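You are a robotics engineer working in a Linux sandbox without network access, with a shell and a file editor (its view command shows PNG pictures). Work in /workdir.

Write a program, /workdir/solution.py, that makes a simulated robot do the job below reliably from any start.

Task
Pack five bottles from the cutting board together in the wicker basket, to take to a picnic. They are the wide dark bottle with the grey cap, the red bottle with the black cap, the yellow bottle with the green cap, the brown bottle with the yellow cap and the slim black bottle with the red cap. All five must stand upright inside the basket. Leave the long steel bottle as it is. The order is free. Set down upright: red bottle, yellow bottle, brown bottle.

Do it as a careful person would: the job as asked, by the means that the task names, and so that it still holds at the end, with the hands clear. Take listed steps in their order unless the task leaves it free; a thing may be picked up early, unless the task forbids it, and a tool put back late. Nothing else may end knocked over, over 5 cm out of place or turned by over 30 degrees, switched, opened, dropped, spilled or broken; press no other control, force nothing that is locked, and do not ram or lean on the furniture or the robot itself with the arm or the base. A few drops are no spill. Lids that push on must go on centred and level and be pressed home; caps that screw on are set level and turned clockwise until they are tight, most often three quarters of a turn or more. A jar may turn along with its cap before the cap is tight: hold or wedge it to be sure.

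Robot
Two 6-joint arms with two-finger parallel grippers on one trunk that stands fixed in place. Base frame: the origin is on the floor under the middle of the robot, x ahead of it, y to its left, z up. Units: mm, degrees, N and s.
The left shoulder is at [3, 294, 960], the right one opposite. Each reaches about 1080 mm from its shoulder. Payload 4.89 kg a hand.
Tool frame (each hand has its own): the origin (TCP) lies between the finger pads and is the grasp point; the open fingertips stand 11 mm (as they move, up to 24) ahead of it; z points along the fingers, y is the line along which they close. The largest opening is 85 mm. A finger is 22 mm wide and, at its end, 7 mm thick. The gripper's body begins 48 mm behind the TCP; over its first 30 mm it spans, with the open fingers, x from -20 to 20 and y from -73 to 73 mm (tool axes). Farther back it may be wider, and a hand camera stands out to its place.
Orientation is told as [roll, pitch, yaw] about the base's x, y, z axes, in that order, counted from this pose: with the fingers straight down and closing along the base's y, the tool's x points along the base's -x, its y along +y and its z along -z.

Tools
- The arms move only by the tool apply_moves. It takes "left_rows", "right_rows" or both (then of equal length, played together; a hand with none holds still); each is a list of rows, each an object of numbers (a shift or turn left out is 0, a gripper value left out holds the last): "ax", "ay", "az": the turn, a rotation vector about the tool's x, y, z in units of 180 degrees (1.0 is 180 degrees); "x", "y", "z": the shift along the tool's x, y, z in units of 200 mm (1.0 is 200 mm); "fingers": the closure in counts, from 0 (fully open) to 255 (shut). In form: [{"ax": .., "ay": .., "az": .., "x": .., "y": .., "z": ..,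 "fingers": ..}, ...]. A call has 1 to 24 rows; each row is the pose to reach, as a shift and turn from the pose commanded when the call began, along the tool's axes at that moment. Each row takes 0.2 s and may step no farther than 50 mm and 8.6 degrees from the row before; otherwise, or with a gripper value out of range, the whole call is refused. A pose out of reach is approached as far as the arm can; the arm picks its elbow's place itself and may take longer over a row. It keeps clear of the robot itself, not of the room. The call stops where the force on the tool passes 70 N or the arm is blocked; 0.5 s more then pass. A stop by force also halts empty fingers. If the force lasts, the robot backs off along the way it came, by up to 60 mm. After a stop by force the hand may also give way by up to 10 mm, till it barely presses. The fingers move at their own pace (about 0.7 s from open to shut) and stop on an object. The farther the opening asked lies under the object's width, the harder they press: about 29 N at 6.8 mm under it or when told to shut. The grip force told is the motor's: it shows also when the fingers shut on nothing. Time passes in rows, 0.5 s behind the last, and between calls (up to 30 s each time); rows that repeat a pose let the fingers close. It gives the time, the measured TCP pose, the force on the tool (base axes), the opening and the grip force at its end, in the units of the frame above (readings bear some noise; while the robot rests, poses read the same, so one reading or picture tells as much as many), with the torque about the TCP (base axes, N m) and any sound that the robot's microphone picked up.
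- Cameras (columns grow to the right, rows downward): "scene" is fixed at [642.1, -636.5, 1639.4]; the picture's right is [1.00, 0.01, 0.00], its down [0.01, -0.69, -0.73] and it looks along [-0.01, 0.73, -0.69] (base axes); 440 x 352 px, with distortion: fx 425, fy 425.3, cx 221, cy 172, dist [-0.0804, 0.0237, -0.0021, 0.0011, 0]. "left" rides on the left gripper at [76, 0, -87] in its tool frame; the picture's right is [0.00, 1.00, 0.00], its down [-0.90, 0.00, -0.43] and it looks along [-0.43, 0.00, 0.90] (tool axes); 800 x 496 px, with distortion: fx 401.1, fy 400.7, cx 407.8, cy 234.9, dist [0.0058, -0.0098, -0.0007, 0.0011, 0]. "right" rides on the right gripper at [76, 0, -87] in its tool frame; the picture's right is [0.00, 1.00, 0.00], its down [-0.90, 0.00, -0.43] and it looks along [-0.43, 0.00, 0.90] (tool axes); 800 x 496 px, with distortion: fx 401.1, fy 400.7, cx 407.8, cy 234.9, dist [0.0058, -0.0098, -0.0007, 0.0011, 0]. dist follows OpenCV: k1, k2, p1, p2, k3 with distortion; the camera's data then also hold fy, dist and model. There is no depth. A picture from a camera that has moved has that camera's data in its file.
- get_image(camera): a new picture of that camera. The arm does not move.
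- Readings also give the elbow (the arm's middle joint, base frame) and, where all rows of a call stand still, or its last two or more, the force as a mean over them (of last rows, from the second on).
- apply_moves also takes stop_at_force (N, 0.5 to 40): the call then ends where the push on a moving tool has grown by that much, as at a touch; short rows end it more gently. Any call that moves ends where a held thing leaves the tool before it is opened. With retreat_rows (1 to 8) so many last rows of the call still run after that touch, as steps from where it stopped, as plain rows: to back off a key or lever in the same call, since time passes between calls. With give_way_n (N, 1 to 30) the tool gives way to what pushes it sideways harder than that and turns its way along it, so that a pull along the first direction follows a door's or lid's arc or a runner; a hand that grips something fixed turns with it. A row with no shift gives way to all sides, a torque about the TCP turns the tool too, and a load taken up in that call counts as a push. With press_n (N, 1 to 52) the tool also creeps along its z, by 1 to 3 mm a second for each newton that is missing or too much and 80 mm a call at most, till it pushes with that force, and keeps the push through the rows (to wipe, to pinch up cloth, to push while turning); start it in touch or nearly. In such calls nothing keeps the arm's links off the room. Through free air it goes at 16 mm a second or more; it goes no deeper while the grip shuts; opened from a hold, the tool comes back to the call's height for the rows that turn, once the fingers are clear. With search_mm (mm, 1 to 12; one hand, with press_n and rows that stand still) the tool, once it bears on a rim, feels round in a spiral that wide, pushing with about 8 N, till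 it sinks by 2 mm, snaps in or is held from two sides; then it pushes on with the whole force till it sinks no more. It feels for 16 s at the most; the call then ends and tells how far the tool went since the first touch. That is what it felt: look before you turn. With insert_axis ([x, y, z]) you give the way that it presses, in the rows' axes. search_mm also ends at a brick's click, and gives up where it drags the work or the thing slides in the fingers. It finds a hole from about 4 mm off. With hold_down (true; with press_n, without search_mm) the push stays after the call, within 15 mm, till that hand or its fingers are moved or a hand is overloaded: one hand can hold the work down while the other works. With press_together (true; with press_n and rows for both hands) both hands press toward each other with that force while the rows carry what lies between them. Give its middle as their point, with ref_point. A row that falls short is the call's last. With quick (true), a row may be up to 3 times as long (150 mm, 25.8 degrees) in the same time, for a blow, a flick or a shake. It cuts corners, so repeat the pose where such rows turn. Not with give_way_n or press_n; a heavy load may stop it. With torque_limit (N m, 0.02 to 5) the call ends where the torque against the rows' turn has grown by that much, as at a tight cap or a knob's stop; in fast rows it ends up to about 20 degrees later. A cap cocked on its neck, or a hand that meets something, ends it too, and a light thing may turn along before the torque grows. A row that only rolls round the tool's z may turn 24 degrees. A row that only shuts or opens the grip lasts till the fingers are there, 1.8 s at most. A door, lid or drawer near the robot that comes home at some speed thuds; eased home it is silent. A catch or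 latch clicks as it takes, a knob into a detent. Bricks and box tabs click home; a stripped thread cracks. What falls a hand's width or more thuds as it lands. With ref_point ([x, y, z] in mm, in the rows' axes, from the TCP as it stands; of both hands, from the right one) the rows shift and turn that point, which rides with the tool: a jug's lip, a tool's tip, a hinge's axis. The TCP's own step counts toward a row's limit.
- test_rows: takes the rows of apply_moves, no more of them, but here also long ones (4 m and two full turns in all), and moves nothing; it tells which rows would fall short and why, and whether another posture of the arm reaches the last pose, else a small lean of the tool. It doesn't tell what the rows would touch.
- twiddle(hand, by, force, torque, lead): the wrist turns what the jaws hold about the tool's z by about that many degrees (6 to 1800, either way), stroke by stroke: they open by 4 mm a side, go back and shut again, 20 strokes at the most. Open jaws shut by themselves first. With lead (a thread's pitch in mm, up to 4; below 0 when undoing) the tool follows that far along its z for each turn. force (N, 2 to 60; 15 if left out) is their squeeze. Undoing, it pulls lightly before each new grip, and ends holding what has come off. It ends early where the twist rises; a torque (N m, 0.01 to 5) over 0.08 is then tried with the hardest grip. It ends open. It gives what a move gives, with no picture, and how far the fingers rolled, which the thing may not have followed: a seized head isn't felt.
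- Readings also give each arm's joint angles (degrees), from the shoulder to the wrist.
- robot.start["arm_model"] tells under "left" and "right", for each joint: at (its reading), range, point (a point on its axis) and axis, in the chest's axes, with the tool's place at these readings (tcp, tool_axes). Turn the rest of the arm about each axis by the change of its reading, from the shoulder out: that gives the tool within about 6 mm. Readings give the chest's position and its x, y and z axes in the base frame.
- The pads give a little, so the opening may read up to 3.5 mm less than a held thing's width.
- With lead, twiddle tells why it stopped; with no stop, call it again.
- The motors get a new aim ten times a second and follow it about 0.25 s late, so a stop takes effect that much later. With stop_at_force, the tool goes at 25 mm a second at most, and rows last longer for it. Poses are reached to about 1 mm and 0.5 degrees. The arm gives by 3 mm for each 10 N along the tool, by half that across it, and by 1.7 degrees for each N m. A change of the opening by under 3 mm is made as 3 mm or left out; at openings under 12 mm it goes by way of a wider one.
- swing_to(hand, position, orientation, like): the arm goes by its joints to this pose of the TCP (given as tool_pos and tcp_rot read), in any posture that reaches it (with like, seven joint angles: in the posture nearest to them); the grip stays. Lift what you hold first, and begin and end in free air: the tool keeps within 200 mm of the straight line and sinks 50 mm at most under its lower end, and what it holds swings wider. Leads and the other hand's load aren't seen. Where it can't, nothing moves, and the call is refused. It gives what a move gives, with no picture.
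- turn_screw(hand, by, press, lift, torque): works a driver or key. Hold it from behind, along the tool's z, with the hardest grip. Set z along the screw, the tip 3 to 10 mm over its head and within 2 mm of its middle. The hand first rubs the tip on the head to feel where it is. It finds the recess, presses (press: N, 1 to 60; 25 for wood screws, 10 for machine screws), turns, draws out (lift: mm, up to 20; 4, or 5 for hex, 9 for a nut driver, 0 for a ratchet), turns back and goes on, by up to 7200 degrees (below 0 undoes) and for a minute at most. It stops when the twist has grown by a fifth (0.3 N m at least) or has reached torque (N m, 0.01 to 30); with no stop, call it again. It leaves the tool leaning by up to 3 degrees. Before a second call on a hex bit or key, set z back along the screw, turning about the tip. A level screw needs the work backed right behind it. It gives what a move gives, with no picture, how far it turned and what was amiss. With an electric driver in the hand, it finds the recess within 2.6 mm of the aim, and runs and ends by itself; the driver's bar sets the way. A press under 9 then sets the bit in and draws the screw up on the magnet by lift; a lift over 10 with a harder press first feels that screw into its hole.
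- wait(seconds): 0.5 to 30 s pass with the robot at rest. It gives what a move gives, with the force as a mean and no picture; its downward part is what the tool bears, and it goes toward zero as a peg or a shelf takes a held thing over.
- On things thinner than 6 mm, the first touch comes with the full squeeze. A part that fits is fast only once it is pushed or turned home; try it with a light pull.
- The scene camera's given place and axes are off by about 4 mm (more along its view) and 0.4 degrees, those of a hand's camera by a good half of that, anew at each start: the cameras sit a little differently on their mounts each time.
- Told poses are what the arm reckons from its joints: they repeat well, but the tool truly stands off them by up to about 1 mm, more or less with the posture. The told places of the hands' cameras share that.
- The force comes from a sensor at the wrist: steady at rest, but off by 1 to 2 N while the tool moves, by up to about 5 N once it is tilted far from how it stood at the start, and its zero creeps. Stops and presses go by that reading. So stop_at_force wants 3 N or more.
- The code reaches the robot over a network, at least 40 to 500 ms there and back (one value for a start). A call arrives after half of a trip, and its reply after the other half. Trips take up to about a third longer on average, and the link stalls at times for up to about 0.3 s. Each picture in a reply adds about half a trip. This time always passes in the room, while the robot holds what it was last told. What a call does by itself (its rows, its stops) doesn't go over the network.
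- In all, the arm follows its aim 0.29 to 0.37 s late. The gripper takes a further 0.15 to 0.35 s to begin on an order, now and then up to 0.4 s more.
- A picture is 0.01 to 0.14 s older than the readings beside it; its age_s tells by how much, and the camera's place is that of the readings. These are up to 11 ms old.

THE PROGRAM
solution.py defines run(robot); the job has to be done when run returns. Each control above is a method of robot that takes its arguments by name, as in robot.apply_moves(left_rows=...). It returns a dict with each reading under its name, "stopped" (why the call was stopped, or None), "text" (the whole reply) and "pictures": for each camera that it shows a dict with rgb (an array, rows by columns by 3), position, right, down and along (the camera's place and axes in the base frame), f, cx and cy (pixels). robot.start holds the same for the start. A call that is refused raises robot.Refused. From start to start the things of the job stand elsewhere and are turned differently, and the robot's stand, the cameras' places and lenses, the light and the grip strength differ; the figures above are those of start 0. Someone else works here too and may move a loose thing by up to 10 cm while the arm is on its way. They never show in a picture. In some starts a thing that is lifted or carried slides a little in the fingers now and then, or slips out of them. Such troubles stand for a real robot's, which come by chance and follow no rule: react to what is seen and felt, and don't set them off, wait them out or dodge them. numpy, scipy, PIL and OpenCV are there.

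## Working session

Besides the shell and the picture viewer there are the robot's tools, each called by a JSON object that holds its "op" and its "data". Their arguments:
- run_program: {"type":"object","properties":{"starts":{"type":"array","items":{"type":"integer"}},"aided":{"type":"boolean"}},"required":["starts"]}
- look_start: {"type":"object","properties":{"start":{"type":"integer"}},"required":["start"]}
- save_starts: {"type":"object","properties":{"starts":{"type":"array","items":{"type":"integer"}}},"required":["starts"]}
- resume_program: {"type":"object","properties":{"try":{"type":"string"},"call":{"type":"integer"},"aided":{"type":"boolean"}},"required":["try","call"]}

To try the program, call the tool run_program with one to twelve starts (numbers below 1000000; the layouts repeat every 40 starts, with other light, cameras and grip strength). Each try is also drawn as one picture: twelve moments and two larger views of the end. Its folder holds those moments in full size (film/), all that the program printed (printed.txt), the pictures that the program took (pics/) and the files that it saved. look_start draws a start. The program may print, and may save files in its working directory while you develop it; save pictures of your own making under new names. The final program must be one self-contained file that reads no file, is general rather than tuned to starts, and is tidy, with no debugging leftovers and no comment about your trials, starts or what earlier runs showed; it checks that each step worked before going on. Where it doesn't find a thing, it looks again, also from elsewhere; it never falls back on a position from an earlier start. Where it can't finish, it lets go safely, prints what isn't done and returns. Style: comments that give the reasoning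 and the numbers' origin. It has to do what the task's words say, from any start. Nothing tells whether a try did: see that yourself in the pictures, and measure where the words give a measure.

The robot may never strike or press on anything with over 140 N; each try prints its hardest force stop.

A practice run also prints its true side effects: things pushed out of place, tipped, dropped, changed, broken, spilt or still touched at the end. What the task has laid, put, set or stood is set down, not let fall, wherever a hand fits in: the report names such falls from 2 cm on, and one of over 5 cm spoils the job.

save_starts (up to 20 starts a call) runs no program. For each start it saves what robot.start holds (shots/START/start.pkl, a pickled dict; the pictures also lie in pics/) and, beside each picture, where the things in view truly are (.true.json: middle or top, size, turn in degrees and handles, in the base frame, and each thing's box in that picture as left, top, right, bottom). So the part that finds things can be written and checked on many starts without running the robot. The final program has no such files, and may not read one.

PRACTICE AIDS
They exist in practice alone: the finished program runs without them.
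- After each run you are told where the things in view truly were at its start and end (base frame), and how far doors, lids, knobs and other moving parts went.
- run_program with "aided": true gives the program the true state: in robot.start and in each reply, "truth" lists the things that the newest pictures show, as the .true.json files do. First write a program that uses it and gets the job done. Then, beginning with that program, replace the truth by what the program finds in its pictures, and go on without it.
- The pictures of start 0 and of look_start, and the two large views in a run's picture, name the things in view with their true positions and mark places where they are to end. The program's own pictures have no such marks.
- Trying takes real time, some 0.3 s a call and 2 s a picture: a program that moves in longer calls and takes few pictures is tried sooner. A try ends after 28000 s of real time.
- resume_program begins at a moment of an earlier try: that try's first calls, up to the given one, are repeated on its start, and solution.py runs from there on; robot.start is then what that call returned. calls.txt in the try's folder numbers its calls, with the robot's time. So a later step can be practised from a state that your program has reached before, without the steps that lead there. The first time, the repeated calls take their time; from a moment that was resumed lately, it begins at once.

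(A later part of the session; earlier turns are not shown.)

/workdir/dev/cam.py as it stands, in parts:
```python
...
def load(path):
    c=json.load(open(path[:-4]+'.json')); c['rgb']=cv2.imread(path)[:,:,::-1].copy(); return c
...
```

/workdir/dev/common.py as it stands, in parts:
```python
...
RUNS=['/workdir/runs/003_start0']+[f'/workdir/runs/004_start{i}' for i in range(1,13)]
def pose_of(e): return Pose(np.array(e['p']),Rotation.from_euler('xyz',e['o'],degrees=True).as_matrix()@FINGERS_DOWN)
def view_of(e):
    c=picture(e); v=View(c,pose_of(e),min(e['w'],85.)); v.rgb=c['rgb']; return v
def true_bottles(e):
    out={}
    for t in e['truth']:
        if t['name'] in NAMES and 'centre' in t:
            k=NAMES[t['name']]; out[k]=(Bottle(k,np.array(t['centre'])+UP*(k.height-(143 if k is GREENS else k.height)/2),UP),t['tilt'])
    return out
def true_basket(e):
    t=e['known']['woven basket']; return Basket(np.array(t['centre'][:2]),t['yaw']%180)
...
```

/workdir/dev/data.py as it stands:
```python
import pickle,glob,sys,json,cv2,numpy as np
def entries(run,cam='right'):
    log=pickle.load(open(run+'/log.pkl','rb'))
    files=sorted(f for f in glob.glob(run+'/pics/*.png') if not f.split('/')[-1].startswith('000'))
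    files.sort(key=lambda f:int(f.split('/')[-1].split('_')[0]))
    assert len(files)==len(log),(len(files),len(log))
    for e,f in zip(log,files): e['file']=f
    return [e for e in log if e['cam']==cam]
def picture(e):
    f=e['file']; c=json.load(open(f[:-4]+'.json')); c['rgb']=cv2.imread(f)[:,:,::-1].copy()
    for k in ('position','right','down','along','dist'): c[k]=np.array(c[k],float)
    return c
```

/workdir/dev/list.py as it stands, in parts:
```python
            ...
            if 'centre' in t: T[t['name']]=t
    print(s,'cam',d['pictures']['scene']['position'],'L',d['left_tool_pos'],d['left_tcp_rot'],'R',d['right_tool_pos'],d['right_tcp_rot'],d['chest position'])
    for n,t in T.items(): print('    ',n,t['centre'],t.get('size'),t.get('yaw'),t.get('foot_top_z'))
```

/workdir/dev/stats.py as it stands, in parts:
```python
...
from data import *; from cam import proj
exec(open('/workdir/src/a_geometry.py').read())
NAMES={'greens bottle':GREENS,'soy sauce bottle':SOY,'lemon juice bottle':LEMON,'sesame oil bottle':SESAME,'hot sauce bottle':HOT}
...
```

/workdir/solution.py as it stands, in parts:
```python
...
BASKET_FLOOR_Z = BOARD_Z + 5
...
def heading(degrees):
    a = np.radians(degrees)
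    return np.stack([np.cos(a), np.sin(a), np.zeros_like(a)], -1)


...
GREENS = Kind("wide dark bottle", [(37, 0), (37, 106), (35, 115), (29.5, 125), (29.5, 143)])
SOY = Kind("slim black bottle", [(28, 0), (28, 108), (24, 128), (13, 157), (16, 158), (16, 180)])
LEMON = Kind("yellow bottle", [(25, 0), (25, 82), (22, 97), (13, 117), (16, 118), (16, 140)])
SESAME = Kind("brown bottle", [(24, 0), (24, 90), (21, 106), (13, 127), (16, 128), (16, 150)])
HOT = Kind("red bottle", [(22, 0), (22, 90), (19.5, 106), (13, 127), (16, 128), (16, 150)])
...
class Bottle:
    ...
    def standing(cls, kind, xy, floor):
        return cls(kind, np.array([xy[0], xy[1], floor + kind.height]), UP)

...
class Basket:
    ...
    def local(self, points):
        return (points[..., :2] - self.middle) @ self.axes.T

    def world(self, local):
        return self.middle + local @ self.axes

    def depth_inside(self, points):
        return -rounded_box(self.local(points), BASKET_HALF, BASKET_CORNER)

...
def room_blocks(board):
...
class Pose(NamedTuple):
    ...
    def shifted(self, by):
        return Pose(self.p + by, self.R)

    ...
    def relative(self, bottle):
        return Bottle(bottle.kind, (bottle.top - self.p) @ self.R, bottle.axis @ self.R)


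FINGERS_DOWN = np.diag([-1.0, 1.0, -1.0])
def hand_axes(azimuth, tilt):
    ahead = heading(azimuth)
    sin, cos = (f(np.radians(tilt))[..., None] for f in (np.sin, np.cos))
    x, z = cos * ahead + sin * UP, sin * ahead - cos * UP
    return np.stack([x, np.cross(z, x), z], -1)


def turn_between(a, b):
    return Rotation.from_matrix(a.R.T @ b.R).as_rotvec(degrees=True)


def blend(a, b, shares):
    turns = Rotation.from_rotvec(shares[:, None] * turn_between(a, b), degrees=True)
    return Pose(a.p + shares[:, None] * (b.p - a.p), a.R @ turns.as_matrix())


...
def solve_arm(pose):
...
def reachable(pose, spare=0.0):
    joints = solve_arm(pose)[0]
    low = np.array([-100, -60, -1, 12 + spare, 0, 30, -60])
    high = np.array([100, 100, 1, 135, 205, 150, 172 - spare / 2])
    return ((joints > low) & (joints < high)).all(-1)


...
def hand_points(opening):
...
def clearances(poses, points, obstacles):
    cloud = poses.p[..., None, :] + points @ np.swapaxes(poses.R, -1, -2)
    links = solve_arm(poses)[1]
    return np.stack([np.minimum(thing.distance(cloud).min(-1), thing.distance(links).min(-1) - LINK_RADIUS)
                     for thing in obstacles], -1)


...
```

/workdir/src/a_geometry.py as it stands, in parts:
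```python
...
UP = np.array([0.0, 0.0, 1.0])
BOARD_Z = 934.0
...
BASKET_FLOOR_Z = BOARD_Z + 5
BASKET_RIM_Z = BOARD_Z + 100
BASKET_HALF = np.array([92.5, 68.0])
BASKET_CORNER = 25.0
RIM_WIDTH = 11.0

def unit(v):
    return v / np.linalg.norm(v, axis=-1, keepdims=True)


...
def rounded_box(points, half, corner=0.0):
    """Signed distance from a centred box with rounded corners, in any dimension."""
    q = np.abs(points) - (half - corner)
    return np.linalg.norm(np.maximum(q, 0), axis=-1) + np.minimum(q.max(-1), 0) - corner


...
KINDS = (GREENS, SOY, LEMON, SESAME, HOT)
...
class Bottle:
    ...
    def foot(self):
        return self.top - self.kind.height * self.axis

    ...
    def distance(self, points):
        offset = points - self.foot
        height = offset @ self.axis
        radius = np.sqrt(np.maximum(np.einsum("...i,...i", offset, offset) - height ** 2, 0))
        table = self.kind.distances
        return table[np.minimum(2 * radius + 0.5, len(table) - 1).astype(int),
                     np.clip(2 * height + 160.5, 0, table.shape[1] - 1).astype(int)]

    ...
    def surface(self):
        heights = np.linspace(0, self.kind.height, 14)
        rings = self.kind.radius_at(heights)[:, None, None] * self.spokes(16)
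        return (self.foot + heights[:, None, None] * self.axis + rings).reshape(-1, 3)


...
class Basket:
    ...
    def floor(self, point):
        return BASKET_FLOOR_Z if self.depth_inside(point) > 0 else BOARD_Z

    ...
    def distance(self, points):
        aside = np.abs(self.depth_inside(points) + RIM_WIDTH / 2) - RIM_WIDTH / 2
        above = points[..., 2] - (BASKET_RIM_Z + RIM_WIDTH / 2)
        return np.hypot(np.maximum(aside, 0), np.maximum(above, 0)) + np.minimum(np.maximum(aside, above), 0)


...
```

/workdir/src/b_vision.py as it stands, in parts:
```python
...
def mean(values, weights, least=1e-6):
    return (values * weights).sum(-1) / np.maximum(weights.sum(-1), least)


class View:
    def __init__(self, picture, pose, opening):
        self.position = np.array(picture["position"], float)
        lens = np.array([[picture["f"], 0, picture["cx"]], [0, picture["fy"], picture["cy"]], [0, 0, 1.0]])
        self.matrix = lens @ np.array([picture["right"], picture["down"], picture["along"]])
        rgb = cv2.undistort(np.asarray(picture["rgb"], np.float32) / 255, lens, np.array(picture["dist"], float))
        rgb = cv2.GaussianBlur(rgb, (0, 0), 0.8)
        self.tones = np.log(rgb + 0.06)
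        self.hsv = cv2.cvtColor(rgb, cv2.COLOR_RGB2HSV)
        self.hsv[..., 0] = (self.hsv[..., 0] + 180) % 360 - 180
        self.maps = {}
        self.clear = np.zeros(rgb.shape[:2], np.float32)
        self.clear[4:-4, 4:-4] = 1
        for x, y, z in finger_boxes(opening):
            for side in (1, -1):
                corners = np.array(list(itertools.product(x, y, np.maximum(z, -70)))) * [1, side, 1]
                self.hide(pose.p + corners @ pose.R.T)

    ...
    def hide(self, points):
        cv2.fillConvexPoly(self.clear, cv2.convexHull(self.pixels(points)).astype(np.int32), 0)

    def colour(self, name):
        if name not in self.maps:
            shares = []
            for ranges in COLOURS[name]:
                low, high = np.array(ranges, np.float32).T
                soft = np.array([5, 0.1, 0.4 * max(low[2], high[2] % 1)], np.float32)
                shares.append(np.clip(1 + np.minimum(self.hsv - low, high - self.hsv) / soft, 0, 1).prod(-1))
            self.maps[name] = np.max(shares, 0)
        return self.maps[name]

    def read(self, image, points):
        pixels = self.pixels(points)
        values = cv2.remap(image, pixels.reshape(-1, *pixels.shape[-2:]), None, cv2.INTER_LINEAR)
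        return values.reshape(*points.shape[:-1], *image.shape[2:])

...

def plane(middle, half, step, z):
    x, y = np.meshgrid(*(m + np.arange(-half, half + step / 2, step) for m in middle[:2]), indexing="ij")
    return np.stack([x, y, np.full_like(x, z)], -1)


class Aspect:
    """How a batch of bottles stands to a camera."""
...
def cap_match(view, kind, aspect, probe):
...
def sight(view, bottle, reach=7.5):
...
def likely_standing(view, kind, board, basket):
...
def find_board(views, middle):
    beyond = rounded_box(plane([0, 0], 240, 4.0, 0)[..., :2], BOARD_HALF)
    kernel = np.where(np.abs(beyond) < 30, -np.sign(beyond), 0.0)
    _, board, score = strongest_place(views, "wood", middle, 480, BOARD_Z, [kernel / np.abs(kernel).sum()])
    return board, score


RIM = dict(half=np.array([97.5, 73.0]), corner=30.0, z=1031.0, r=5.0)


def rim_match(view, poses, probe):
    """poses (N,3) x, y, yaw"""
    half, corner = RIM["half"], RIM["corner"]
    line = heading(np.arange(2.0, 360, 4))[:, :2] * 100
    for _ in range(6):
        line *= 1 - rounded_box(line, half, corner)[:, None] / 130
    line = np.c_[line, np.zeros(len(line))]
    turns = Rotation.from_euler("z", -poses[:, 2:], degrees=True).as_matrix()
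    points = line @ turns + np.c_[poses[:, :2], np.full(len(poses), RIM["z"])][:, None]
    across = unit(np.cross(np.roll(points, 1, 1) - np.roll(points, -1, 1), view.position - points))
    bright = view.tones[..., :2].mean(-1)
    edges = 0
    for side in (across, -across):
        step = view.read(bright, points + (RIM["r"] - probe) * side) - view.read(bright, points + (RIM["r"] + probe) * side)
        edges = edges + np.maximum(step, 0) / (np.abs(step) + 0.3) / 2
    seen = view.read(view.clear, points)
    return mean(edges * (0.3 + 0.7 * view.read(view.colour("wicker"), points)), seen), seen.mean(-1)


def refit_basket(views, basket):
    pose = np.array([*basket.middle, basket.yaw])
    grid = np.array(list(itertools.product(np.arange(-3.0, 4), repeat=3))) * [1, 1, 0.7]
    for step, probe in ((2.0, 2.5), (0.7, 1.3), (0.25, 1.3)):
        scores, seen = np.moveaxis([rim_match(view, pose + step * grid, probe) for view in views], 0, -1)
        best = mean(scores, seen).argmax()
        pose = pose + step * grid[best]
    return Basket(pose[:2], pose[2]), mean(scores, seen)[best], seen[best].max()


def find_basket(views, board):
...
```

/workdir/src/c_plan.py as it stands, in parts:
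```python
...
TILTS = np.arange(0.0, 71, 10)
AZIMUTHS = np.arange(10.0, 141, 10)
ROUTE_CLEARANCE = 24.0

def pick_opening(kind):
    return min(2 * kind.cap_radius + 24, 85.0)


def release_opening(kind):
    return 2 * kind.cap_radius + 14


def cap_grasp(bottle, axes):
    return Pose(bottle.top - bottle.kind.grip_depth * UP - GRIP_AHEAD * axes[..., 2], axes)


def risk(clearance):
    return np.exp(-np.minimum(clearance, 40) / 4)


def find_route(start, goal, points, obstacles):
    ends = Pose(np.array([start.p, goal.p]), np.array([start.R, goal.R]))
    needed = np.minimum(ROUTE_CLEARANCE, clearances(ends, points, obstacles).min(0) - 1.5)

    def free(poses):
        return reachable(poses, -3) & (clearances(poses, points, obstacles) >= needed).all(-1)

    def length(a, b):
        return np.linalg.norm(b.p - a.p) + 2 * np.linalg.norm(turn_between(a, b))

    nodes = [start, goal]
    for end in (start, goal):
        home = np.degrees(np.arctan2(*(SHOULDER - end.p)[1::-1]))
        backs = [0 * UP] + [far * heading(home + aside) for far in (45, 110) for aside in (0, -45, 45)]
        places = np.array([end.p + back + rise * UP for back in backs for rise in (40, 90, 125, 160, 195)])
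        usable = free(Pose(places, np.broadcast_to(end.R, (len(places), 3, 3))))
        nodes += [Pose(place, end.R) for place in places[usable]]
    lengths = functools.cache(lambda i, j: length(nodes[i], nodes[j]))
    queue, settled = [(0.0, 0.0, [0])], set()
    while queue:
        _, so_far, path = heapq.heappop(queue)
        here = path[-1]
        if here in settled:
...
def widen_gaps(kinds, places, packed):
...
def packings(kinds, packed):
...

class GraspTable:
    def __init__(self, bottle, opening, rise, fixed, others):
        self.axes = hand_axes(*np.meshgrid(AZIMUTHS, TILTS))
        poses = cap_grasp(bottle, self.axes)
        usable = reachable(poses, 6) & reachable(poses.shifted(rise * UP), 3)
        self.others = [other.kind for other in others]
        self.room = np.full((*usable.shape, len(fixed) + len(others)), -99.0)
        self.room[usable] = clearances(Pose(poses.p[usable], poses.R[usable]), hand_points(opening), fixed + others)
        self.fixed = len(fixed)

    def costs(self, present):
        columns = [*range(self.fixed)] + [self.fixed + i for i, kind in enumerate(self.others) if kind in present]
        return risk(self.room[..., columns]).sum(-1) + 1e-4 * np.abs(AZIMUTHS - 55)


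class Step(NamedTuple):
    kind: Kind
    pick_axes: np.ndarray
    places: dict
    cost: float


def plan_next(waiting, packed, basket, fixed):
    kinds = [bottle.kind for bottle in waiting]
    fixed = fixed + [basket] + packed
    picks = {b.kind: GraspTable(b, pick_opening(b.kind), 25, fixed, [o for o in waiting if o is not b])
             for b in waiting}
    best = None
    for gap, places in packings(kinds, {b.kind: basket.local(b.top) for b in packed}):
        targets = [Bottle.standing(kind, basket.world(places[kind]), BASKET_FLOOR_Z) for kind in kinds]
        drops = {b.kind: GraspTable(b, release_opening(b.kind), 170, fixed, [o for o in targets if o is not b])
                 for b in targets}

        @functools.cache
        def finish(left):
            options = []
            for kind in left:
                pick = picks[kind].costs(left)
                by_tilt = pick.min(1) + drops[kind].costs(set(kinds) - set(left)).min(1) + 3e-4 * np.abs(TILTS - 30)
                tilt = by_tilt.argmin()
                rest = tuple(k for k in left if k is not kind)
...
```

```bash
cd /workdir && python - <<'E'
import pickle
s=pickle.load(open('/workdir/shots/0/start.pkl','rb'))
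m=s['arm_model']['right']; print(m['range'])
s=open('src/b_vision.py').read()
s=s.replace('''RIM = dict(half=np.array([97.5, 73.0]), corner=30.0, z=1031.0, r=5.0)


''','').replace('''    half, corner = RIM["half"], RIM["corner"]
''','').replace("rounded_box(line, half, corner)[:, None] / 130","(rounded_box(line, BASKET_HALF, BASKET_CORNER) - RIM_RADIUS)[:, None] / 130").replace('RIM["z"]','RIM_Z').replace('RIM["r"]','RIM_RADIUS').replace("RIM_WIDTH / 2","RIM_RADIUS").replace("BASKET_RIM_Z","RIM_Z")
s=s.replace('''        self.maps = {}
''','''        self.pose, self.opening, self.maps = pose, opening, {}
''')
s=s.replace('''def plane(middle''','''def finger_offset(view):
    y, z = np.meshgrid(view.opening / 2 + np.arange(-4, 13, 0.1), np.arange(-14.0, 6))
    edges = []
    for side in (1, -1):
        face = view.pose.p + np.stack([np.full_like(y, 11), side * y, z], -1) @ view.pose.R.T
        edges.append(np.median(np.diff(view.read(view.tones, face).mean(-1)), 0))
    return (np.correlate(*edges, "full").argmax() - len(edges[0]) + 1) * 0.1 / 2


def plane(middle''')
s+='''

SURE = 0.3


def confirm(view, bottle, others=()):
    """The bottle as this view shows it near where it is expected; False if it isn't there; None if hidden."""
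    ray = bottle.top + np.arange(20, 200, 8)[:, None] * unit(view.position - bottle.top)
    if any(other.distance(ray).min() < bottle.kind.cap_radius for other in others if other.kind is not bottle.kind):
        return None
    found = sight(view, bottle)
    if found.score > SURE and found.seen > 0.6:
        return found.bottle
    return False if cap_match(view, bottle.kind, Aspect(view, bottle.top[None], bottle.axis), 1.0)[1][0] > 0.9 else None


def find_standing(views, kind, board, basket):
    best, best_score = None, SURE
    for guess in [guess for view in views for guess in likely_standing(view, kind, board, basket)]:
        sightings = sorted((s for s in (sight(view, guess) for view in views) if s.seen > 0.6), key=lambda s: -s.score)
        if len(sightings) > 1 and sightings[1].score > best_score:
            best_score = sightings[1].score
            best = Bottle(kind, np.mean([s.bottle.top for s in sightings[:2]], 0), UP)
    return best
'''
open('src/b_vision.py','w').write(s)
s=open('src/a_geometry.py').read()
s=s.replace("BASKET_RIM_Z = BOARD_Z + 100","RIM_Z = BOARD_Z + 97").replace("RIM_WIDTH = 11.0","RIM_RADIUS = 5.2").replace("RIM_WIDTH / 2","RIM_RADIUS").replace("BASKET_RIM_Z","RIM_Z").replace("np.array([92.5, 68.0])","np.array([92.3, 67.5])").replace("BASKET_CORNER = 25.0","BASKET_CORNER = 26.0")
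open('src/a_geometry.py','w').write(s)
E
cat > dev/t8.py <<'E'
from common import *
from multiprocessing import Pool
np.set_printoptions(precision=2,suppress=True,linewidth=170)
def do(run):
    es=entries(run); vs=[view_of(e) for e in es[:2]]; off=np.median([finger_offset(v) for v in vs])
    for v in vs: v.position-=off*v.pose.R[:,1]
    bd,_=find_board(vs,[830,0]); bk,s,seen=find_basket(vs,bd); tb={**true_bottles(es[0]),**true_bottles(es[1])}; out=[]
    for k in KINDS:
        b=find_standing(vs,k,bd,bk); out.append(np.linalg.norm((b.top-tb[k][0].top)[:2]) if b else -1)
    ab=[]
    for e in es[3:]:
        pose=pose_of(e); tb=true_bottles(e); held=[b for k,(b,t) in tb.items() if np.linalg.norm(b.top-pose.p)<30 and b.foot[2]>1060]
        if not held: continue
        v=view_of(e); v.position-=off*v.pose.R[:,1]; v.hide(held[0].surface()); f,sc,se=find_basket([v],bd); t=true_basket(e)
        h=sight(v if 0 else (lambda w:(setattr(w,'position',v.position),w)[1])(view_of(e)),held[0]).bottle
        ab.append([*(f.middle-t.middle-(h.top-held[0].top)[:2]),f.yaw-t.yaw,sc,se,np.linalg.norm(f.middle-t.middle)])
    return np.array(out),s,ab
with Pool(2) as p: R=p.map(do,RUNS)
for r in R: print(r[0],round(r[1],2))
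A=np.array(sum([r[2] for r in R],[])); print(len(A)); print(np.percentile(A,[0,5,50,95,100],axis=0)); print(A[np.argsort(A[:,3])[:5]])
E
time OMP_NUM_THREADS=1 python dev/t8.py
```

```text
[[-170.0, 170.0], [-95.0, 112.0], [0.0, 0.0], [2.0, 164.0], [-66.0, 273.0], [-170.0, 170.0], [-175.0, 175.0]]
[1.91 1.58 0.4  0.79 0.79] 0.56
[5.82 7.82 4.87 5.52 4.63] 0.58
[-1.    2.98 -1.    3.19  2.8 ] 0.62
[-1.    2.46  2.45  2.67  2.58] 0.6
[10.5   2.6   2.46  1.62  1.92] 0.58
[-1.    3.38  2.34  4.1   2.2 ] 0.59
[  1.98   4.39   3.11   2.95 133.15] 0.61
[1.8  1.08 1.78 1.78 2.23] 0.62
[3.51 5.16 3.08 3.72 2.69] 0.6
[ 2.9   0.81  2.83  1.79 -1.  ] 0.61
[-1.    1.2   0.18  0.6   0.71] 0.59
[-1.    1.42 -1.    0.8   1.23] 0.61
[ -1.    -1.     1.48   0.9  244.16] 0.56
62
[[-219.15   -9.65  -89.62    0.03    0.18    0.35]
 [  -8.16   -6.3    -2.11    0.31    0.2     0.95]
 [  -0.4    -0.67    0.      0.53    0.58    2.22]
 [   5.06   18.24    1.22    0.65    0.73   32.11]
 [  20.9   235.35    3.77    0.67    1.    293.66]]
[[-145.95  223.15  -89.62    0.03    0.6   267.96]
 [-153.05  235.35  -86.64    0.04    0.52  280.81]
 [-219.15  196.      3.77    0.07    1.    293.66]
 [  20.9    19.05  -88.84    0.3     0.61   33.55]
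 [   0.55    0.95   -0.66    0.36    0.73    0.98]]<string>:56: RuntimeWarning: divide by zero encountered in divide
<string>:56: RuntimeWarning: divide by zero encountered in divide

real	0m16.041s
user	0m26.790s
sys	0m1.471s
```

```bash
cd /workdir && cat > src/d_hand.py <<'E'


ROW_TIME, ROW_TURN, ROWS_PER_CALL = 0.2, 8.0, 24
FREE_SPEED, CARRY_SPEED, FEEL_SPEED, TOUCH_SPEED = 200.0, 75.0, 25.0, 7.5
FULL_OPENING = 85.3


class Hand:
    def __init__(self, robot, side):
        self.robot, self.side = robot, side
        self.note(robot.start)

    def note(self, reply):
        turn = Rotation.from_euler("xyz", reply[f"{self.side}_tcp_rot"], degrees=True).as_matrix()
        self.pose = Pose(np.array(reply[f"{self.side}_tool_pos"]), turn @ FINGERS_DOWN)
        self.width = reply[f"{self.side}_width"]
        self.force = np.array(reply[f"{self.side}_wrist_force"])
        self.stopped = reply.get("stopped")

    def play(self, poses, opening=None, **options):
        rows = []
        for pose in poses:
            shift, turn = (pose.p - self.pose.p) @ self.pose.R / 200, turn_between(self.pose, pose) / 180
            rows.append(dict(zip(("x", "y", "z", "ax", "ay", "az"), map(float, [*shift, *turn]))))
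            if opening is not None:
                rows[-1]["fingers"] = round(255 * (1 - opening / FULL_OPENING))
        self.note(self.robot.apply_moves(**{f"{self.side}_rows": rows}, **options))

    def is_at(self, pose, mm, degrees):
        return np.linalg.norm(pose.p - self.pose.p) < mm and np.linalg.norm(turn_between(self.pose, pose)) < degrees

    def move(self, goal, speed=FREE_SPEED, opening=None, **options):
        while True:
            steps = max(np.linalg.norm(goal.p - self.pose.p) / (speed * ROW_TIME),
                        np.linalg.norm(turn_between(self.pose, goal)) / (ROW_TURN * np.sqrt(speed / FREE_SPEED)))
            eased = "stop_at_force" not in options
            rows = int(steps * (1.5 if eased else 1)) + 1
            calls = rows // (ROWS_PER_CALL - 1) + 1
            shares = np.linspace(0, 1, rows // calls + 2)[1:]
            if eased:
                shares = np.append(shares * shares * (3 - 2 * shares), 1)
            poses = [Pose(p, R) for p, R in zip(*blend(self.pose, goal, shares / calls))]
            self.play(poses, opening, **options)
            if self.stopped or not self.is_at(poses[-1], 8, 4):
                return False
            if calls == 1:
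                return True

    def settle(self, goal):
        if not self.is_at(goal, 0.6, 0.3):
            self.move(goal, CARRY_SPEED)

    def grip(self, opening):
        self.play([self.pose], opening)

    def swing(self, pose):
        turn = Rotation.from_matrix(pose.R @ FINGERS_DOWN).as_euler("xyz", degrees=True)
        self.note(self.robot.swing_to(hand=self.side, position=pose.p.tolist(), orientation=turn.tolist(),
                                      like=solve_arm(pose)[0].tolist()))
E
python - <<'E'
s=open('/workdir/src/c_plan.py').read()
s=s[:s.index('class GraspTable')]
s=s.replace('''def find_route(start, goal, points, obstacles):
''','''def find_route(start, goal, points, obstacles):
    for clearance in ROUTE_CLEARANCES:
        route = shortest_route(start, goal, points, obstacles, clearance)
        if route:
            return route
    return None


def shortest_route(start, goal, points, obstacles, clearance):
''').replace("np.minimum(ROUTE_CLEARANCE, ","np.minimum(clearance, ").replace("ROUTE_CLEARANCE = 24.0","ROUTE_CLEARANCES = (24.0, 12.0)\nLIFT = 170.0")
s=s.replace("for rise in (40, 90, 125, 160, 195)","for rise in (0, 45, 90, 130, 170)")
s+='''class GraspTable:
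    def __init__(self, bottle, opening, rise, fixed, others=()):
        self.axes = hand_axes(*np.meshgrid(AZIMUTHS, TILTS))
        poses = cap_grasp(bottle, self.axes)
        usable = reachable(poses, 6) & reachable(poses.shifted(rise * UP), 3)
        self.others, self.fixed = [other.kind for other in others], len(fixed)
        self.room = np.full((*usable.shape, len(fixed) + len(others)), -99.0)
        if usable.any():
            self.room[usable] = clearances(Pose(poses.p[usable], poses.R[usable]), hand_points(opening), [*fixed, *others])
        self.bias = 1e-4 * np.abs(AZIMUTHS - 55) + 0.02 * ~reachable(poses.shifted(LIFT / 2 * UP))

    def costs(self, present=()):
        columns = [*range(self.fixed)] + [self.fixed + i for i, kind in enumerate(self.others) if kind in present]
        return risk(self.room[..., columns]).sum(-1) + self.bias


def drop_table(target, basket, fixed, others=()):
    table = GraspTable(target, release_opening(target.kind), LIFT, fixed, others)
    table.bias += 2e-4 * (50 + heading(AZIMUTHS)[:, :2] @ (target.top[:2] - basket.middle))
    return table


def carry_route(start, goal, held, obstacles):
    points = np.vstack([hand_points(2 * held.kind.cap_radius), held.surface()])
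    rises = [rise for rise in np.arange(25, goal.p[2] - start.p[2], 15) if reachable(start.shifted(rise * UP), 3)]
    for lifted in (start.shifted(rise * UP) for rise in rises[::-4]) if rises else [start]:
        route = find_route(lifted, goal, points, obstacles)
        if route:
            return [lifted, *route]
    return None


class Step(NamedTuple):
    cost: float
    kind: Kind
    pick_axes: np.ndarray
    drop_axes: np.ndarray
    places: dict


def possible_steps(waiting, packed, basket, fixed):
    kinds = tuple(bottle.kind for bottle in waiting)
    fixed = [*fixed, basket, *packed]
    picks = {b.kind: GraspTable(b, pick_opening(b.kind), 25, fixed, [o for o in waiting if o is not b])
             for b in waiting}
    steps = []
    for gap, places in packings(kinds, {b.kind: basket.local(b.top) for b in packed}):
        targets = [Bottle.standing(kind, basket.world(places[kind]), BASKET_FLOOR_Z) for kind in kinds]
        drops = {b.kind: drop_table(b, basket, fixed, [o for o in targets if o is not b]) for b in targets}

        @functools.cache
        def first_steps(left):
            options = []
            for kind in left:
                pick, drop = picks[kind].costs(left), drops[kind].costs(set(kinds) - set(left))
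                rest = tuple(k for k in left if k is not kind)
                after = min(step.cost for step in first_steps(rest)) if rest else 10 * risk(gap)
                totals = pick.min(1) + drop.min(1) + 3e-4 * np.abs(TILTS - 30) + after
                options += [Step(totals[t], kind, picks[kind].axes[t, pick[t].argmin()],
                                 drops[kind].axes[t, drop[t].argmin()], places)
                            for t in range(len(TILTS)) if max(pick[t].min(), drop[t].min()) < risk(2)]
            return options or [Step(1e3 * len(left), None, None, None, places)]

        steps += [step for step in first_steps(kinds) if step.kind]
    return sorted(steps, key=lambda step: step.cost)
'''
open('/workdir/src/c_plan.py','w').write(s)
s=open('/workdir/src/b_vision.py').read()
s=s.replace('''        best = mean(scores, seen).argmax()
''','''        strayed = np.linalg.norm(pose + step * grid - [*basket.middle, basket.yaw], axis=1)
        best = (mean(scores, seen) - 0.001 * strayed).argmax()
''').replace("0.4 * max(low[2], high[2] % 1)]","max(0.4 * max(low[2], high[2] % 1), 0.01)]")
s=s.replace("def confirm(view, bottle, others=()):","def confirm(view, bottle, others=(), reach=12):").replace("found = sight(view, bottle)\n","found = sight(view, bottle, reach)\n")
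open('/workdir/src/b_vision.py','w').write(s)
E
cat > src/e_job.py <<'E'


PARKED = Pose(np.array([300.0, 230.0, 1300.0]), FINGERS_DOWN)
FIRST_LOOKS = [(600, -160, 1370, 45, 47), (600, -160, 1370, 10, 47), (560, -100, 1370, 75, 47)]
LOOKOUTS = [(-190, -180, 1390, 50, 47), (-110, -250, 1390, 70, 48), (-260, -120, 1390, 30, 48), (-140, -60, 1360, 50, 35)]
ROUNDS = 30


class Setback(Exception):
    """An attempt has to be given up."""


def lookout(row, origin=(0, 0)):
    return Pose(np.add(row[:3], [*origin, 0.0]), hand_axes(*np.array(row[3:], float)))


class Job:
    def __init__(self, robot):
        self.robot, self.hand = robot, Hand(robot, "right")
        self.offsets = []
        self.board = self.basket = self.held = None
        self.room, self.bottles = [], {}

    def look(self):
        view = View(self.robot.get_image(camera="right")["pictures"]["right"], self.hand.pose, self.hand.width)
        self.offsets.append(finger_offset(view))
        view.position -= np.median(self.offsets) * self.hand.pose.R[:, 1]
        if self.held:
            view.hide(self.hand.pose.carry(self.held).surface())
        return view

    def obstacles(self):
        return [*self.room, *filter(None, [self.basket]), *self.bottles.values()]

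    def is_packed(self, bottle):
        return self.basket.depth_inside(bottle.top) > bottle.kind.radius - 10

    def packed(self):
        return [bottle for bottle in self.bottles.values() if self.is_packed(bottle)]

    def follow(self, route, speed, opening=None):
        if route is None:
            raise Setback("there is no free way")
        for pose in route:
            arrived = self.hand.move(pose, speed, opening)
            self.check_hold()
            if not arrived:
                raise Setback(f"the arm did not arrive ({self.hand.stopped})")

    def check_hold(self):
        if self.held and (self.hand.width < 2 * self.held.kind.cap_radius - 8 or "left the tool" in str(self.hand.stopped)):
            lost, self.held = self.hand.pose.carry(self.held), None
            self.bottles[lost.kind] = Bottle.standing(lost.kind, lost.top, self.basket.floor(lost.top))
            raise Setback(f"the {lost.kind.name} slipped out of the fingers")

    def travel(self, goal, opening=FULL_OPENING):
        self.follow(find_route(self.hand.pose, goal, hand_points(FULL_OPENING), self.obstacles()), FREE_SPEED, opening)

    def carry(self, goal):
        self.follow(carry_route(self.hand.pose, goal, self.held, self.obstacles()), CARRY_SPEED)

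    def get_ready(self):
        Hand(self.robot, "left").move(PARKED)
        views = []
        for row in FIRST_LOOKS:
            self.hand.swing(lookout(row))
            views.append(self.look())
            self.board, score = find_board(views, lookout(row).p)
            if score > 0.12:
                self.room = room_blocks(self.board)
                return
        raise Setback("the cutting board is not to be seen")

    def survey(self, expected):
        views, found, basket = [], {}, None
        for row in LOOKOUTS:
            self.travel(lookout(row, self.board))
            views.append(self.look())
            fit, score, seen = find_basket(views, self.board)
            if score < 0.4 or seen < 0.6:
                continue
            basket = fit
            for kind in KINDS:
                bottle = (found.get(kind) or kind in expected and confirm(views[-1], expected[kind], expected.values())
                          or find_standing(views, kind, self.board, basket))
                if bottle:
                    found[kind] = Bottle.standing(kind, bottle.top, basket.floor(bottle.top))
            if len(found) == len(KINDS):
                break
        if not basket:
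            raise Setback("the basket is not to be seen")
        self.basket, self.bottles = basket, found
        return views

    def choose_step(self):
        packed = self.packed()
        waiting = [bottle for bottle in self.bottles.values() if bottle not in packed]
        tried = set()
        for step in possible_steps(waiting, packed, self.basket, self.room):
            if (step.kind, step.pick_axes.tobytes()) not in tried:
                tried.add((step.kind, step.pick_axes.tobytes()))
                bottle = self.bottles[step.kind]
                grasp = cap_grasp(bottle, step.pick_axes)
                target = Bottle.standing(step.kind, self.basket.world(step.places[step.kind]), BASKET_FLOOR_Z)
                if carry_route(grasp, cap_grasp(target, step.drop_axes).shifted(LIFT * UP), grasp.relative(bottle),
                               [thing for thing in self.obstacles() if thing is not bottle]):
                    return step
        raise Setback("no bottle can be taken and packed without touching something")

    def hover_over(self, grasp):
        height = max(bottle.top[2] for bottle in self.bottles.values()) + 35
        for back in range(60, 200, 20):
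            hover = grasp.shifted(-back * grasp.R[:, 2])
            hover = hover.shifted(max(height - hover.p[2], 0) * UP)
            if reachable(hover, 3):
                return hover
        return grasp.shifted(-60 * grasp.R[:, 2])

    def pick(self, kind, axes):
        opening = pick_opening(kind)
        hover = self.hover_over(cap_grasp(self.bottles[kind], axes))
        self.travel(hover, opening)
        view = self.look()
        for bottle in list(self.bottles.values()):
            if np.linalg.norm(bottle.top - self.bottles[kind].top) < 130 and not self.is_packed(bottle):
                seen = confirm(view, bottle, self.bottles.values())
                if seen is False or not seen and bottle.kind is kind:
                    del self.bottles[bottle.kind]
                    raise Setback(f"the {bottle.kind.name} is no longer where it was")
                if bottle.kind is kind:
                    self.bottles[kind] = seen
        others = [thing for thing in self.obstacles() if thing is not self.bottles[kind]]
        grasp = cap_grasp(self.bottles[kind], axes)
        route = find_route(self.hand.pose, grasp, hand_points(opening), others)
        self.follow(route and route[:-1], CARRY_SPEED)
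        arrived = self.hand.move(grasp, FEEL_SPEED, stop_at_force=8)
        bottle = arrived and confirm(self.look(), self.bottles[kind], reach=6)
        if bottle:
            self.hand.settle(cap_grasp(bottle, axes))
            self.hand.grip(0)
            if -4.5 < self.hand.width - 2 * kind.cap_radius < 2.5:
                self.held = self.hand.pose.relative(bottle)
                self.held.top[1] = 0
                del self.bottles[kind]
                return
            self.hand.grip(opening)
        self.hand.move(hover, CARRY_SPEED)
        del self.bottles[kind]
        raise Setback(f"the {kind.name} was not between the fingers")

    def pose_to_stand(self, xy, floor, axes):
        """The hand's pose with which the held bottle stands at xy."""
        return Pose(np.array([*xy[:2], floor]) - axes @ self.held.foot, axes)

    def lower(self, goal):
        self.hand.settle(Pose(np.array([*goal.p[:2], self.hand.pose.p[2]]), goal.R))
        hanging = self.hand.force[2]
        for depth, speed, force in ((22, FEEL_SPEED, 5), (-10, TOUCH_SPEED, 4), (-10, TOUCH_SPEED, 5)):
            self.hand.move(goal.shifted(depth * UP), speed, stop_at_force=force)
            self.check_hold()
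            if self.hand.stopped and self.hand.force[2] > hanging + 1:
                return self.hand.pose.p[2] < goal.p[2] + 30
        return False

    def let_go(self):
        bottle, self.held = self.hand.pose.carry(self.held), None
        self.hand.grip(release_opening(bottle.kind))
        self.bottles[bottle.kind] = Bottle.standing(bottle.kind, bottle.top, self.basket.floor(bottle.top))
        self.rise(85)

    def rise(self, height):
        rises = [rise for rise in range(0, height + 1, 5) if reachable(self.hand.pose.shifted(rise * UP), -3)]
        self.hand.move(self.hand.pose.shifted(max(rises, default=0) * UP), CARRY_SPEED)

    def follow_basket(self, basket):
        for bottle in self.packed():
            self.bottles[bottle.kind] = Bottle.standing(bottle.kind, basket.world(self.basket.local(bottle.top)), BASKET_FLOOR_Z)
        self.basket = basket

    def place(self, step):
        kind, places, axes = step.kind, step.places, step.drop_axes
        for _ in range(4):
            self.carry(self.pose_to_stand(self.basket.world(places[kind]), BASKET_FLOOR_Z + LIFT, axes))
            view = self.look()
            basket, score, seen = refit_basket([view], self.basket)
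            if score < 0.35 and seen > 0.1:
                raise Setback("the basket is no longer where it was")
            self.follow_basket(basket)
            for bottle in self.packed():
                self.bottles[bottle.kind] = confirm(view, bottle, self.bottles.values(), reach=4.5) or bottle
            gap, places = widen_gaps(list(places), np.array(list(places.values())),
                                     {b.kind: self.basket.local(b.top) for b in self.packed()})
            if self.lower(self.pose_to_stand(self.basket.world(places[kind]), BASKET_FLOOR_Z, axes)):
                return self.let_go()
        raise Setback(f"the {kind.name} does not go down to the basket's floor")

    def put_back(self, grasp):
        self.carry(grasp.shifted(40 * UP))
        self.lower(grasp)
        self.let_go()

    def pack_one(self):
        step = self.choose_step()
        self.pick(step.kind, step.pick_axes)
        grasp = self.hand.pose
        try:
            self.place(step)
        finally:
            if self.held:
                self.put_back(grasp)

    def work(self):
        self.get_ready()
        for _ in range(ROUNDS):
            try:
                self.survey(self.bottles)
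                if len(self.packed()) == len(KINDS):
                    self.survey({})
                if len(self.packed()) == len(self.bottles):
                    return
                self.pack_one()
            except Setback as why:
                print(f"Trying again: {why}.")
                self.rise(60)


def run(robot):
    job = Job(robot)
    try:
        job.work()
    except (Setback, robot.Refused) as why:
        print(f"Stopping: {why}.")
    done = [bottle.kind for bottle in job.packed()] if job.basket else []
    missing = [kind.name for kind in KINDS if kind not in done]
    print("Not standing in the basket: " + ", ".join(missing) + "." if missing else "All five bottles stand in the basket.")
E
cat > dev/spy.py <<'E'


# ---------------- development wrapper: logs calls and the truth, the job itself never sees the truth
import pickle,time,traceback
NAMES={'greens bottle':GREENS,'soy sauce bottle':SOY,'lemon juice bottle':LEMON,'sesame oil bottle':SESAME,'hot sauce bottle':HOT}
LOG=open('dev.log','w',buffering=1)
def dlog(*a): print(*a,file=LOG)
np.set_printoptions(precision=1,suppress=True,linewidth=200)
class Spy:
    def __init__(s,robot):
        s.r=robot; s.start=robot.start; s.Refused=robot.Refused; s.n=0; s.T={}; s.last=robot.start; s.log=[]; s.eat(robot.start)
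    def eat(s,r):
        tr=r.get('truth') or []
        if isinstance(tr,dict): tr=tr.get('things',sum([v if isinstance(v,list) else v.get('things',[]) for v in tr.values() if isinstance(v,(list,dict))],[]))
        for t in tr:
            if 'centre' in t:
                o=s.T.get(t['name'])
                if o and 'cap' not in t['name'] and (np.linalg.norm(np.subtract(o['centre'],t['centre']))>1.5 or o.get('tilt')!=t.get('tilt')): dlog('      truth',t['name'],o['centre'],'->',t['centre'],'tilt',t.get('tilt'),'yaw',t.get('yaw'))
                s.T[t['name']]=t
        return tr
    def __getattr__(s,k):
        f=getattr(s.r,k)
        def g(**a):
            r=f(**a); s.n+=1
            if 'right_tool_pos' in r:
                s.last=r; dlog(f"    [{s.n}] {k} t={r['clock']} p={r['right_tool_pos']} o={r['right_tcp_rot']} w={r['right_width']} F={r['right_wrist_force']} T={r['right_ft_torque']}",r['stopped'] or '',[l for l in r['text'].split('\n') if 'sound' in l or 'heard' in l] or '')
            tr=s.eat(r)
            if k=='get_image':
                dlog(f'    [{s.n}] picture {len(s.log)}')
                s.log.append(dict(n=s.n,cam=a['camera'],truth=tr,known=dict(s.T),p=s.last['right_tool_pos'],o=s.last['right_tcp_rot'],w=s.last['right_width'])); pickle.dump(s.log,open('log.pkl','wb'))
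            return r
        return g
def true_xy(job,k):
    t=job.robot.T.get([n for n in NAMES if NAMES[n] is k][0]); return np.array(t['centre'][:2]) if t else np.zeros(2)
def wrap(name,before=None,after=None):
    f=getattr(Job,name)
    def g(self,*a,**k):
        dlog('>',name,before(self,*a) if before else '')
        try: r=f(self,*a,**k)
        except Exception as e: dlog('!',name,repr(e)); raise
        if after: dlog('<',name,after(self,r))
        return r
    setattr(Job,name,g)
def angles(R): return int(round(np.degrees(np.arctan2(-R[0,1],R[1,1])))),int(round(np.degrees(np.arctan2(R[2,0],-R[2,2]))))
def bask_err(j):
    t=j.robot.T.get('woven basket'); return (j.basket.middle-t['centre'][:2],round((j.basket.yaw-t['yaw']+90)%180-90,1)) if t else None
wrap('survey',after=lambda j,r:f"views {len(r)} off {np.median(j.offsets):.2f} board {j.board} basket err {bask_err(j)} "+' '.join(f'{k.name.split()[0]}{b.top[:2]-true_xy(j,k)}' for k,b in j.bottles.items()))
wrap('choose_step',after=lambda j,s:f'{s.kind.name} cost {s.cost:.3f} pick {angles(s.pick_axes)} drop {angles(s.drop_axes)} at {s.places[s.kind]}')
wrap('pick',after=lambda j,r:f'err {(np.r_[j.hand.pose.carry(j.held).top[:2]-true_xy(j,j.held.kind),0])@j.hand.pose.R} w {j.hand.width}')
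wrap('lower',before=lambda j,g:f'aim {g.carry(j.held).foot} local {j.basket.local(g.carry(j.held).foot)} basket err {bask_err(j)} held err {j.hand.pose.carry(j.held).top[:2]-true_xy(j,j.held.kind)}',after=lambda j,r:f'{r} foot {j.hand.pose.carry(j.held).foot}')
wrap('put_back')
_rb=refit_basket
def refit_basket(v,b):
    r=_rb(v,b); dlog(f'      rim score {r[1]:.2f} seen {r[2]:.2f}'); return r
_run=run
def run(robot):
    try: _run(Spy(robot))
    except Exception: print(traceback.format_exc()[-900:])
E
cat > dev/build.sh <<'E'
cd /workdir; cat src/*.py > solution.py; for f in "$@"; do cat dev/$f.py >> solution.py; done; python -m py_compile solution.py && rm -rf __pycache__; wc -l solution.py
E
sh dev/build.sh spy
cat > dev/tplan.py <<'E'
import sys,time,json,glob
for f in sorted(glob.glob('/workdir/src/*.py')): exec(open(f).read())
from multiprocessing import Pool
NAMES={'greens bottle':GREENS,'soy sauce bottle':SOY,'lemon juice bottle':LEMON,'sesame oil bottle':SESAME,'hot sauce bottle':HOT}
def angles(R): return int(round(np.degrees(np.arctan2(-R[0,1],R[1,1])))),int(round(np.degrees(np.arctan2(R[2,0],-R[2,2]))))
def layout(i):
    T={}
    for f in glob.glob(f'/workdir/shots/{i%20}/pics/*.true.json'):
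        t=json.load(open(f)); t=t if isinstance(t,list) else t['things']
        for x in t:
            if 'centre' in x or x['name'] not in T: T[x['name']]=x
    b=T['woven basket']; basket=Basket(np.array(b.get('centre',b.get('top'))[:2]),b['yaw']%180)
    board=np.array(T['freezer door']['centre'][:2])+[330,-552] if 'freezer door' in T else np.round((basket.middle+[125,82]-[805,-8])/50)*50+[805,-8]
    if i<20 and all(n in T for n in NAMES): return board,basket,{k:Bottle.standing(k,T[n]['centre'],BOARD_Z) for n,k in NAMES.items()}
    r=np.random.default_rng(i); B={}
    for k in KINDS:
        while 1:
            b=Bottle.standing(k,board+r.uniform([-175,-175],[150,178]),BOARD_Z); l=b.top[:2]-board
            if (l[0]<110-k.radius or l[1]>110+k.radius) and -basket.depth_inside(b.top)>k.radius+22 and all(np.linalg.norm((b.top-o.top)[:2])>k.radius+o.kind.radius+18 for o in B.values()): B[k]=b; break
    return board,basket,B
def do(i):
    j=Job.__new__(Job); j.board,j.basket,j.bottles=layout(i); j.room=room_blocks(j.board); out=f'{i}: '; t0=time.time()
    for n in range(5):
        try: s=j.choose_step()
        except Setback as e: out+=f' FAIL {e} {[b.top[:2].round() for b in j.bottles.values() if not j.is_packed(b)]}'; break
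        b=j.bottles[s.kind]; g=cap_grasp(b,s.pick_axes); h=j.hover_over(g); L=lookout(LOOKOUTS[0],j.board)
        r1=find_route(L,h,hand_points(85.3),j.obstacles()); del j.bottles[s.kind]; ob=j.obstacles()
        r2=find_route(h,g,hand_points(pick_opening(s.kind)),ob)
        t=Bottle.standing(s.kind,j.basket.world(s.places[s.kind]),BASKET_FLOOR_Z); d=cap_grasp(t,s.drop_axes)
        r3=carry_route(g,d.shifted(LIFT*UP),g.relative(b),ob)
        c1=clearances(g,hand_points(pick_opening(s.kind)),ob).min(); c2=clearances(d,hand_points(release_opening(s.kind)),ob).min()
        j.bottles[s.kind]=t; r4=find_route(d.shifted(85*UP),L,hand_points(85.3),j.obstacles())
        out+=f"{s.kind.name[:3]} t{angles(g.R)[1]} c{c1:.0f}/{c2:.0f} up{r3[0].p[2]-g.p[2]:.0f} r{''.join(str(len(r)) if r else 'X' for r in(r1,r2,r3,r4))}| "
    return out+f'{time.time()-t0:.0f}s'
if __name__=='__main__':
    with Pool(2) as p:
        for o in p.imap(do,range(int(sys.argv[1]),int(sys.argv[2]))): print(o,flush=True)
E
time OMP_NUM_THREADS=1 python dev/tplan.py 0 32
```

```text
1014 solution.py
0: bro t30 c44/25 up160 r1121| wid t30 c44/26 up160 r1121| red t10 c25/18 up70 r1131| yel t30 c63/18 up160 r1131| sli t50 c58/23 up115 r1131| 21s
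1: red t30 c24/25 up160 r1121| wid t30 c44/19 up160 r1121| bro t30 c29/19 up145 r1131| yel t30 c55/19 up160 r1131| sli t50 c58/25 up130 r1131| 19s
2: yel t30 c30/17 up160 r1121| sli t30 c33/26 up70 r1131| red t30 c31/22 up115 r1141| wid t30 c38/19 up160 r1121| bro t30 c32/20 up130 r1131| 20s
3: yel t30 c30/20 up160 r1121| sli t30 c66/29 up115 r1131| red t50 c26/22 up100 r1141| wid t30 c61/26 up160 r1121| bro t20 c30/15 up115 r1141| 22s
4: bro t30 c66/26 up160 r1121| red t30 c30/25 up100 r1131| sli t30 c46/19 up130 r1121| wid t30 c50/18 up160 r1121| yel t40 c35/18 up160 r1131| 19s
5: yel t20 c27/18 up85 r1131| sli t30 c66/24 up100 r1121| bro t40 c30/23 up55 r1141| wid t30 c46/26 up160 r1121| red t10 c41/17 up100 r1131| 19s
6: yel t20 c28/18 up160 r1131| sli t40 c46/24 up130 r1121| bro t40 c30/23 up85 r1141| wid t30 c34/26 up160 r1131| red t10 c32/17 up145 r1131| 18s
7: yel t30 c38/21 up70 r1131| red t30 c32/25 up160 r1131| sli t30 c59/33 up160 r1131| wid t30 c54/26 up160 r1131| bro t20 c22/16 up160 r1131| 21s
8: yel t20 c32/22 up160 r1131| red t30 c28/25 up160 r1131| sli t30 c42/33 up85 r1141| wid t30 c30/26 up160 r1131| bro t10 c31/21 up70 r1141| 25s
9: yel t20 c29/22 up160 r1131| red t30 c33/25 up160 r1131| sli t30 c43/31 up145 r1131| wid t30 c40/26 up160 r1131| bro t20 c30/12 up100 r1141| 19s
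10: yel t30 c20/17 up160 r1121| sli t30 c37/26 up130 r1121| red t40 c29/22 up100 r1141| wid t30 c33/19 up160 r1121| bro t30 c37/20 up85 r1131| 17s
11: yel t30 c31/17 up160 r1121| sli t40 c47/27 up115 r1121| red t40 c34/22 up85 r1141| wid t30 c51/19 up160 r1121| bro t30 c38/20 up160 r1131| 18smultiprocessing.pool.RemoteTraceback: 
"""
Traceback (most recent call last):
  File "/workdir/dev/tplan.py", line 22, in do
    j=Job.__new__(Job); j.board,j.basket,j.bottles=layout(i); j.room=room_blocks(j.board); out=f'{i}: '; t0=time.time()
                                                   ~~~~~~^^^
  File "/workdir/dev/tplan.py", line 12, in layout
    b=T['woven basket']; basket=Basket(np.array(b.get('centre',b.get('top'))[:2]),b['yaw']%180)
      ~^^^^^^^^^^^^^^^^
KeyError: 'woven basket'
"""

The above exception was the direct cause of the following exception:

Traceback (most recent call last):
  File "/workdir/dev/tplan.py", line 37, in <module>
    for o in p.imap(do,range(int(sys.argv[1]),int(sys.argv[2]))): print(o,flush=True)
             ~~~~~~^^^^^^^^^^^^^^^^^^^^^^^^^^^^^^^^^^^^^^^^^^^^^
KeyError: 'woven basket'

real	2m0.819s
user	3m45.802s
sys	0m13.096s
```

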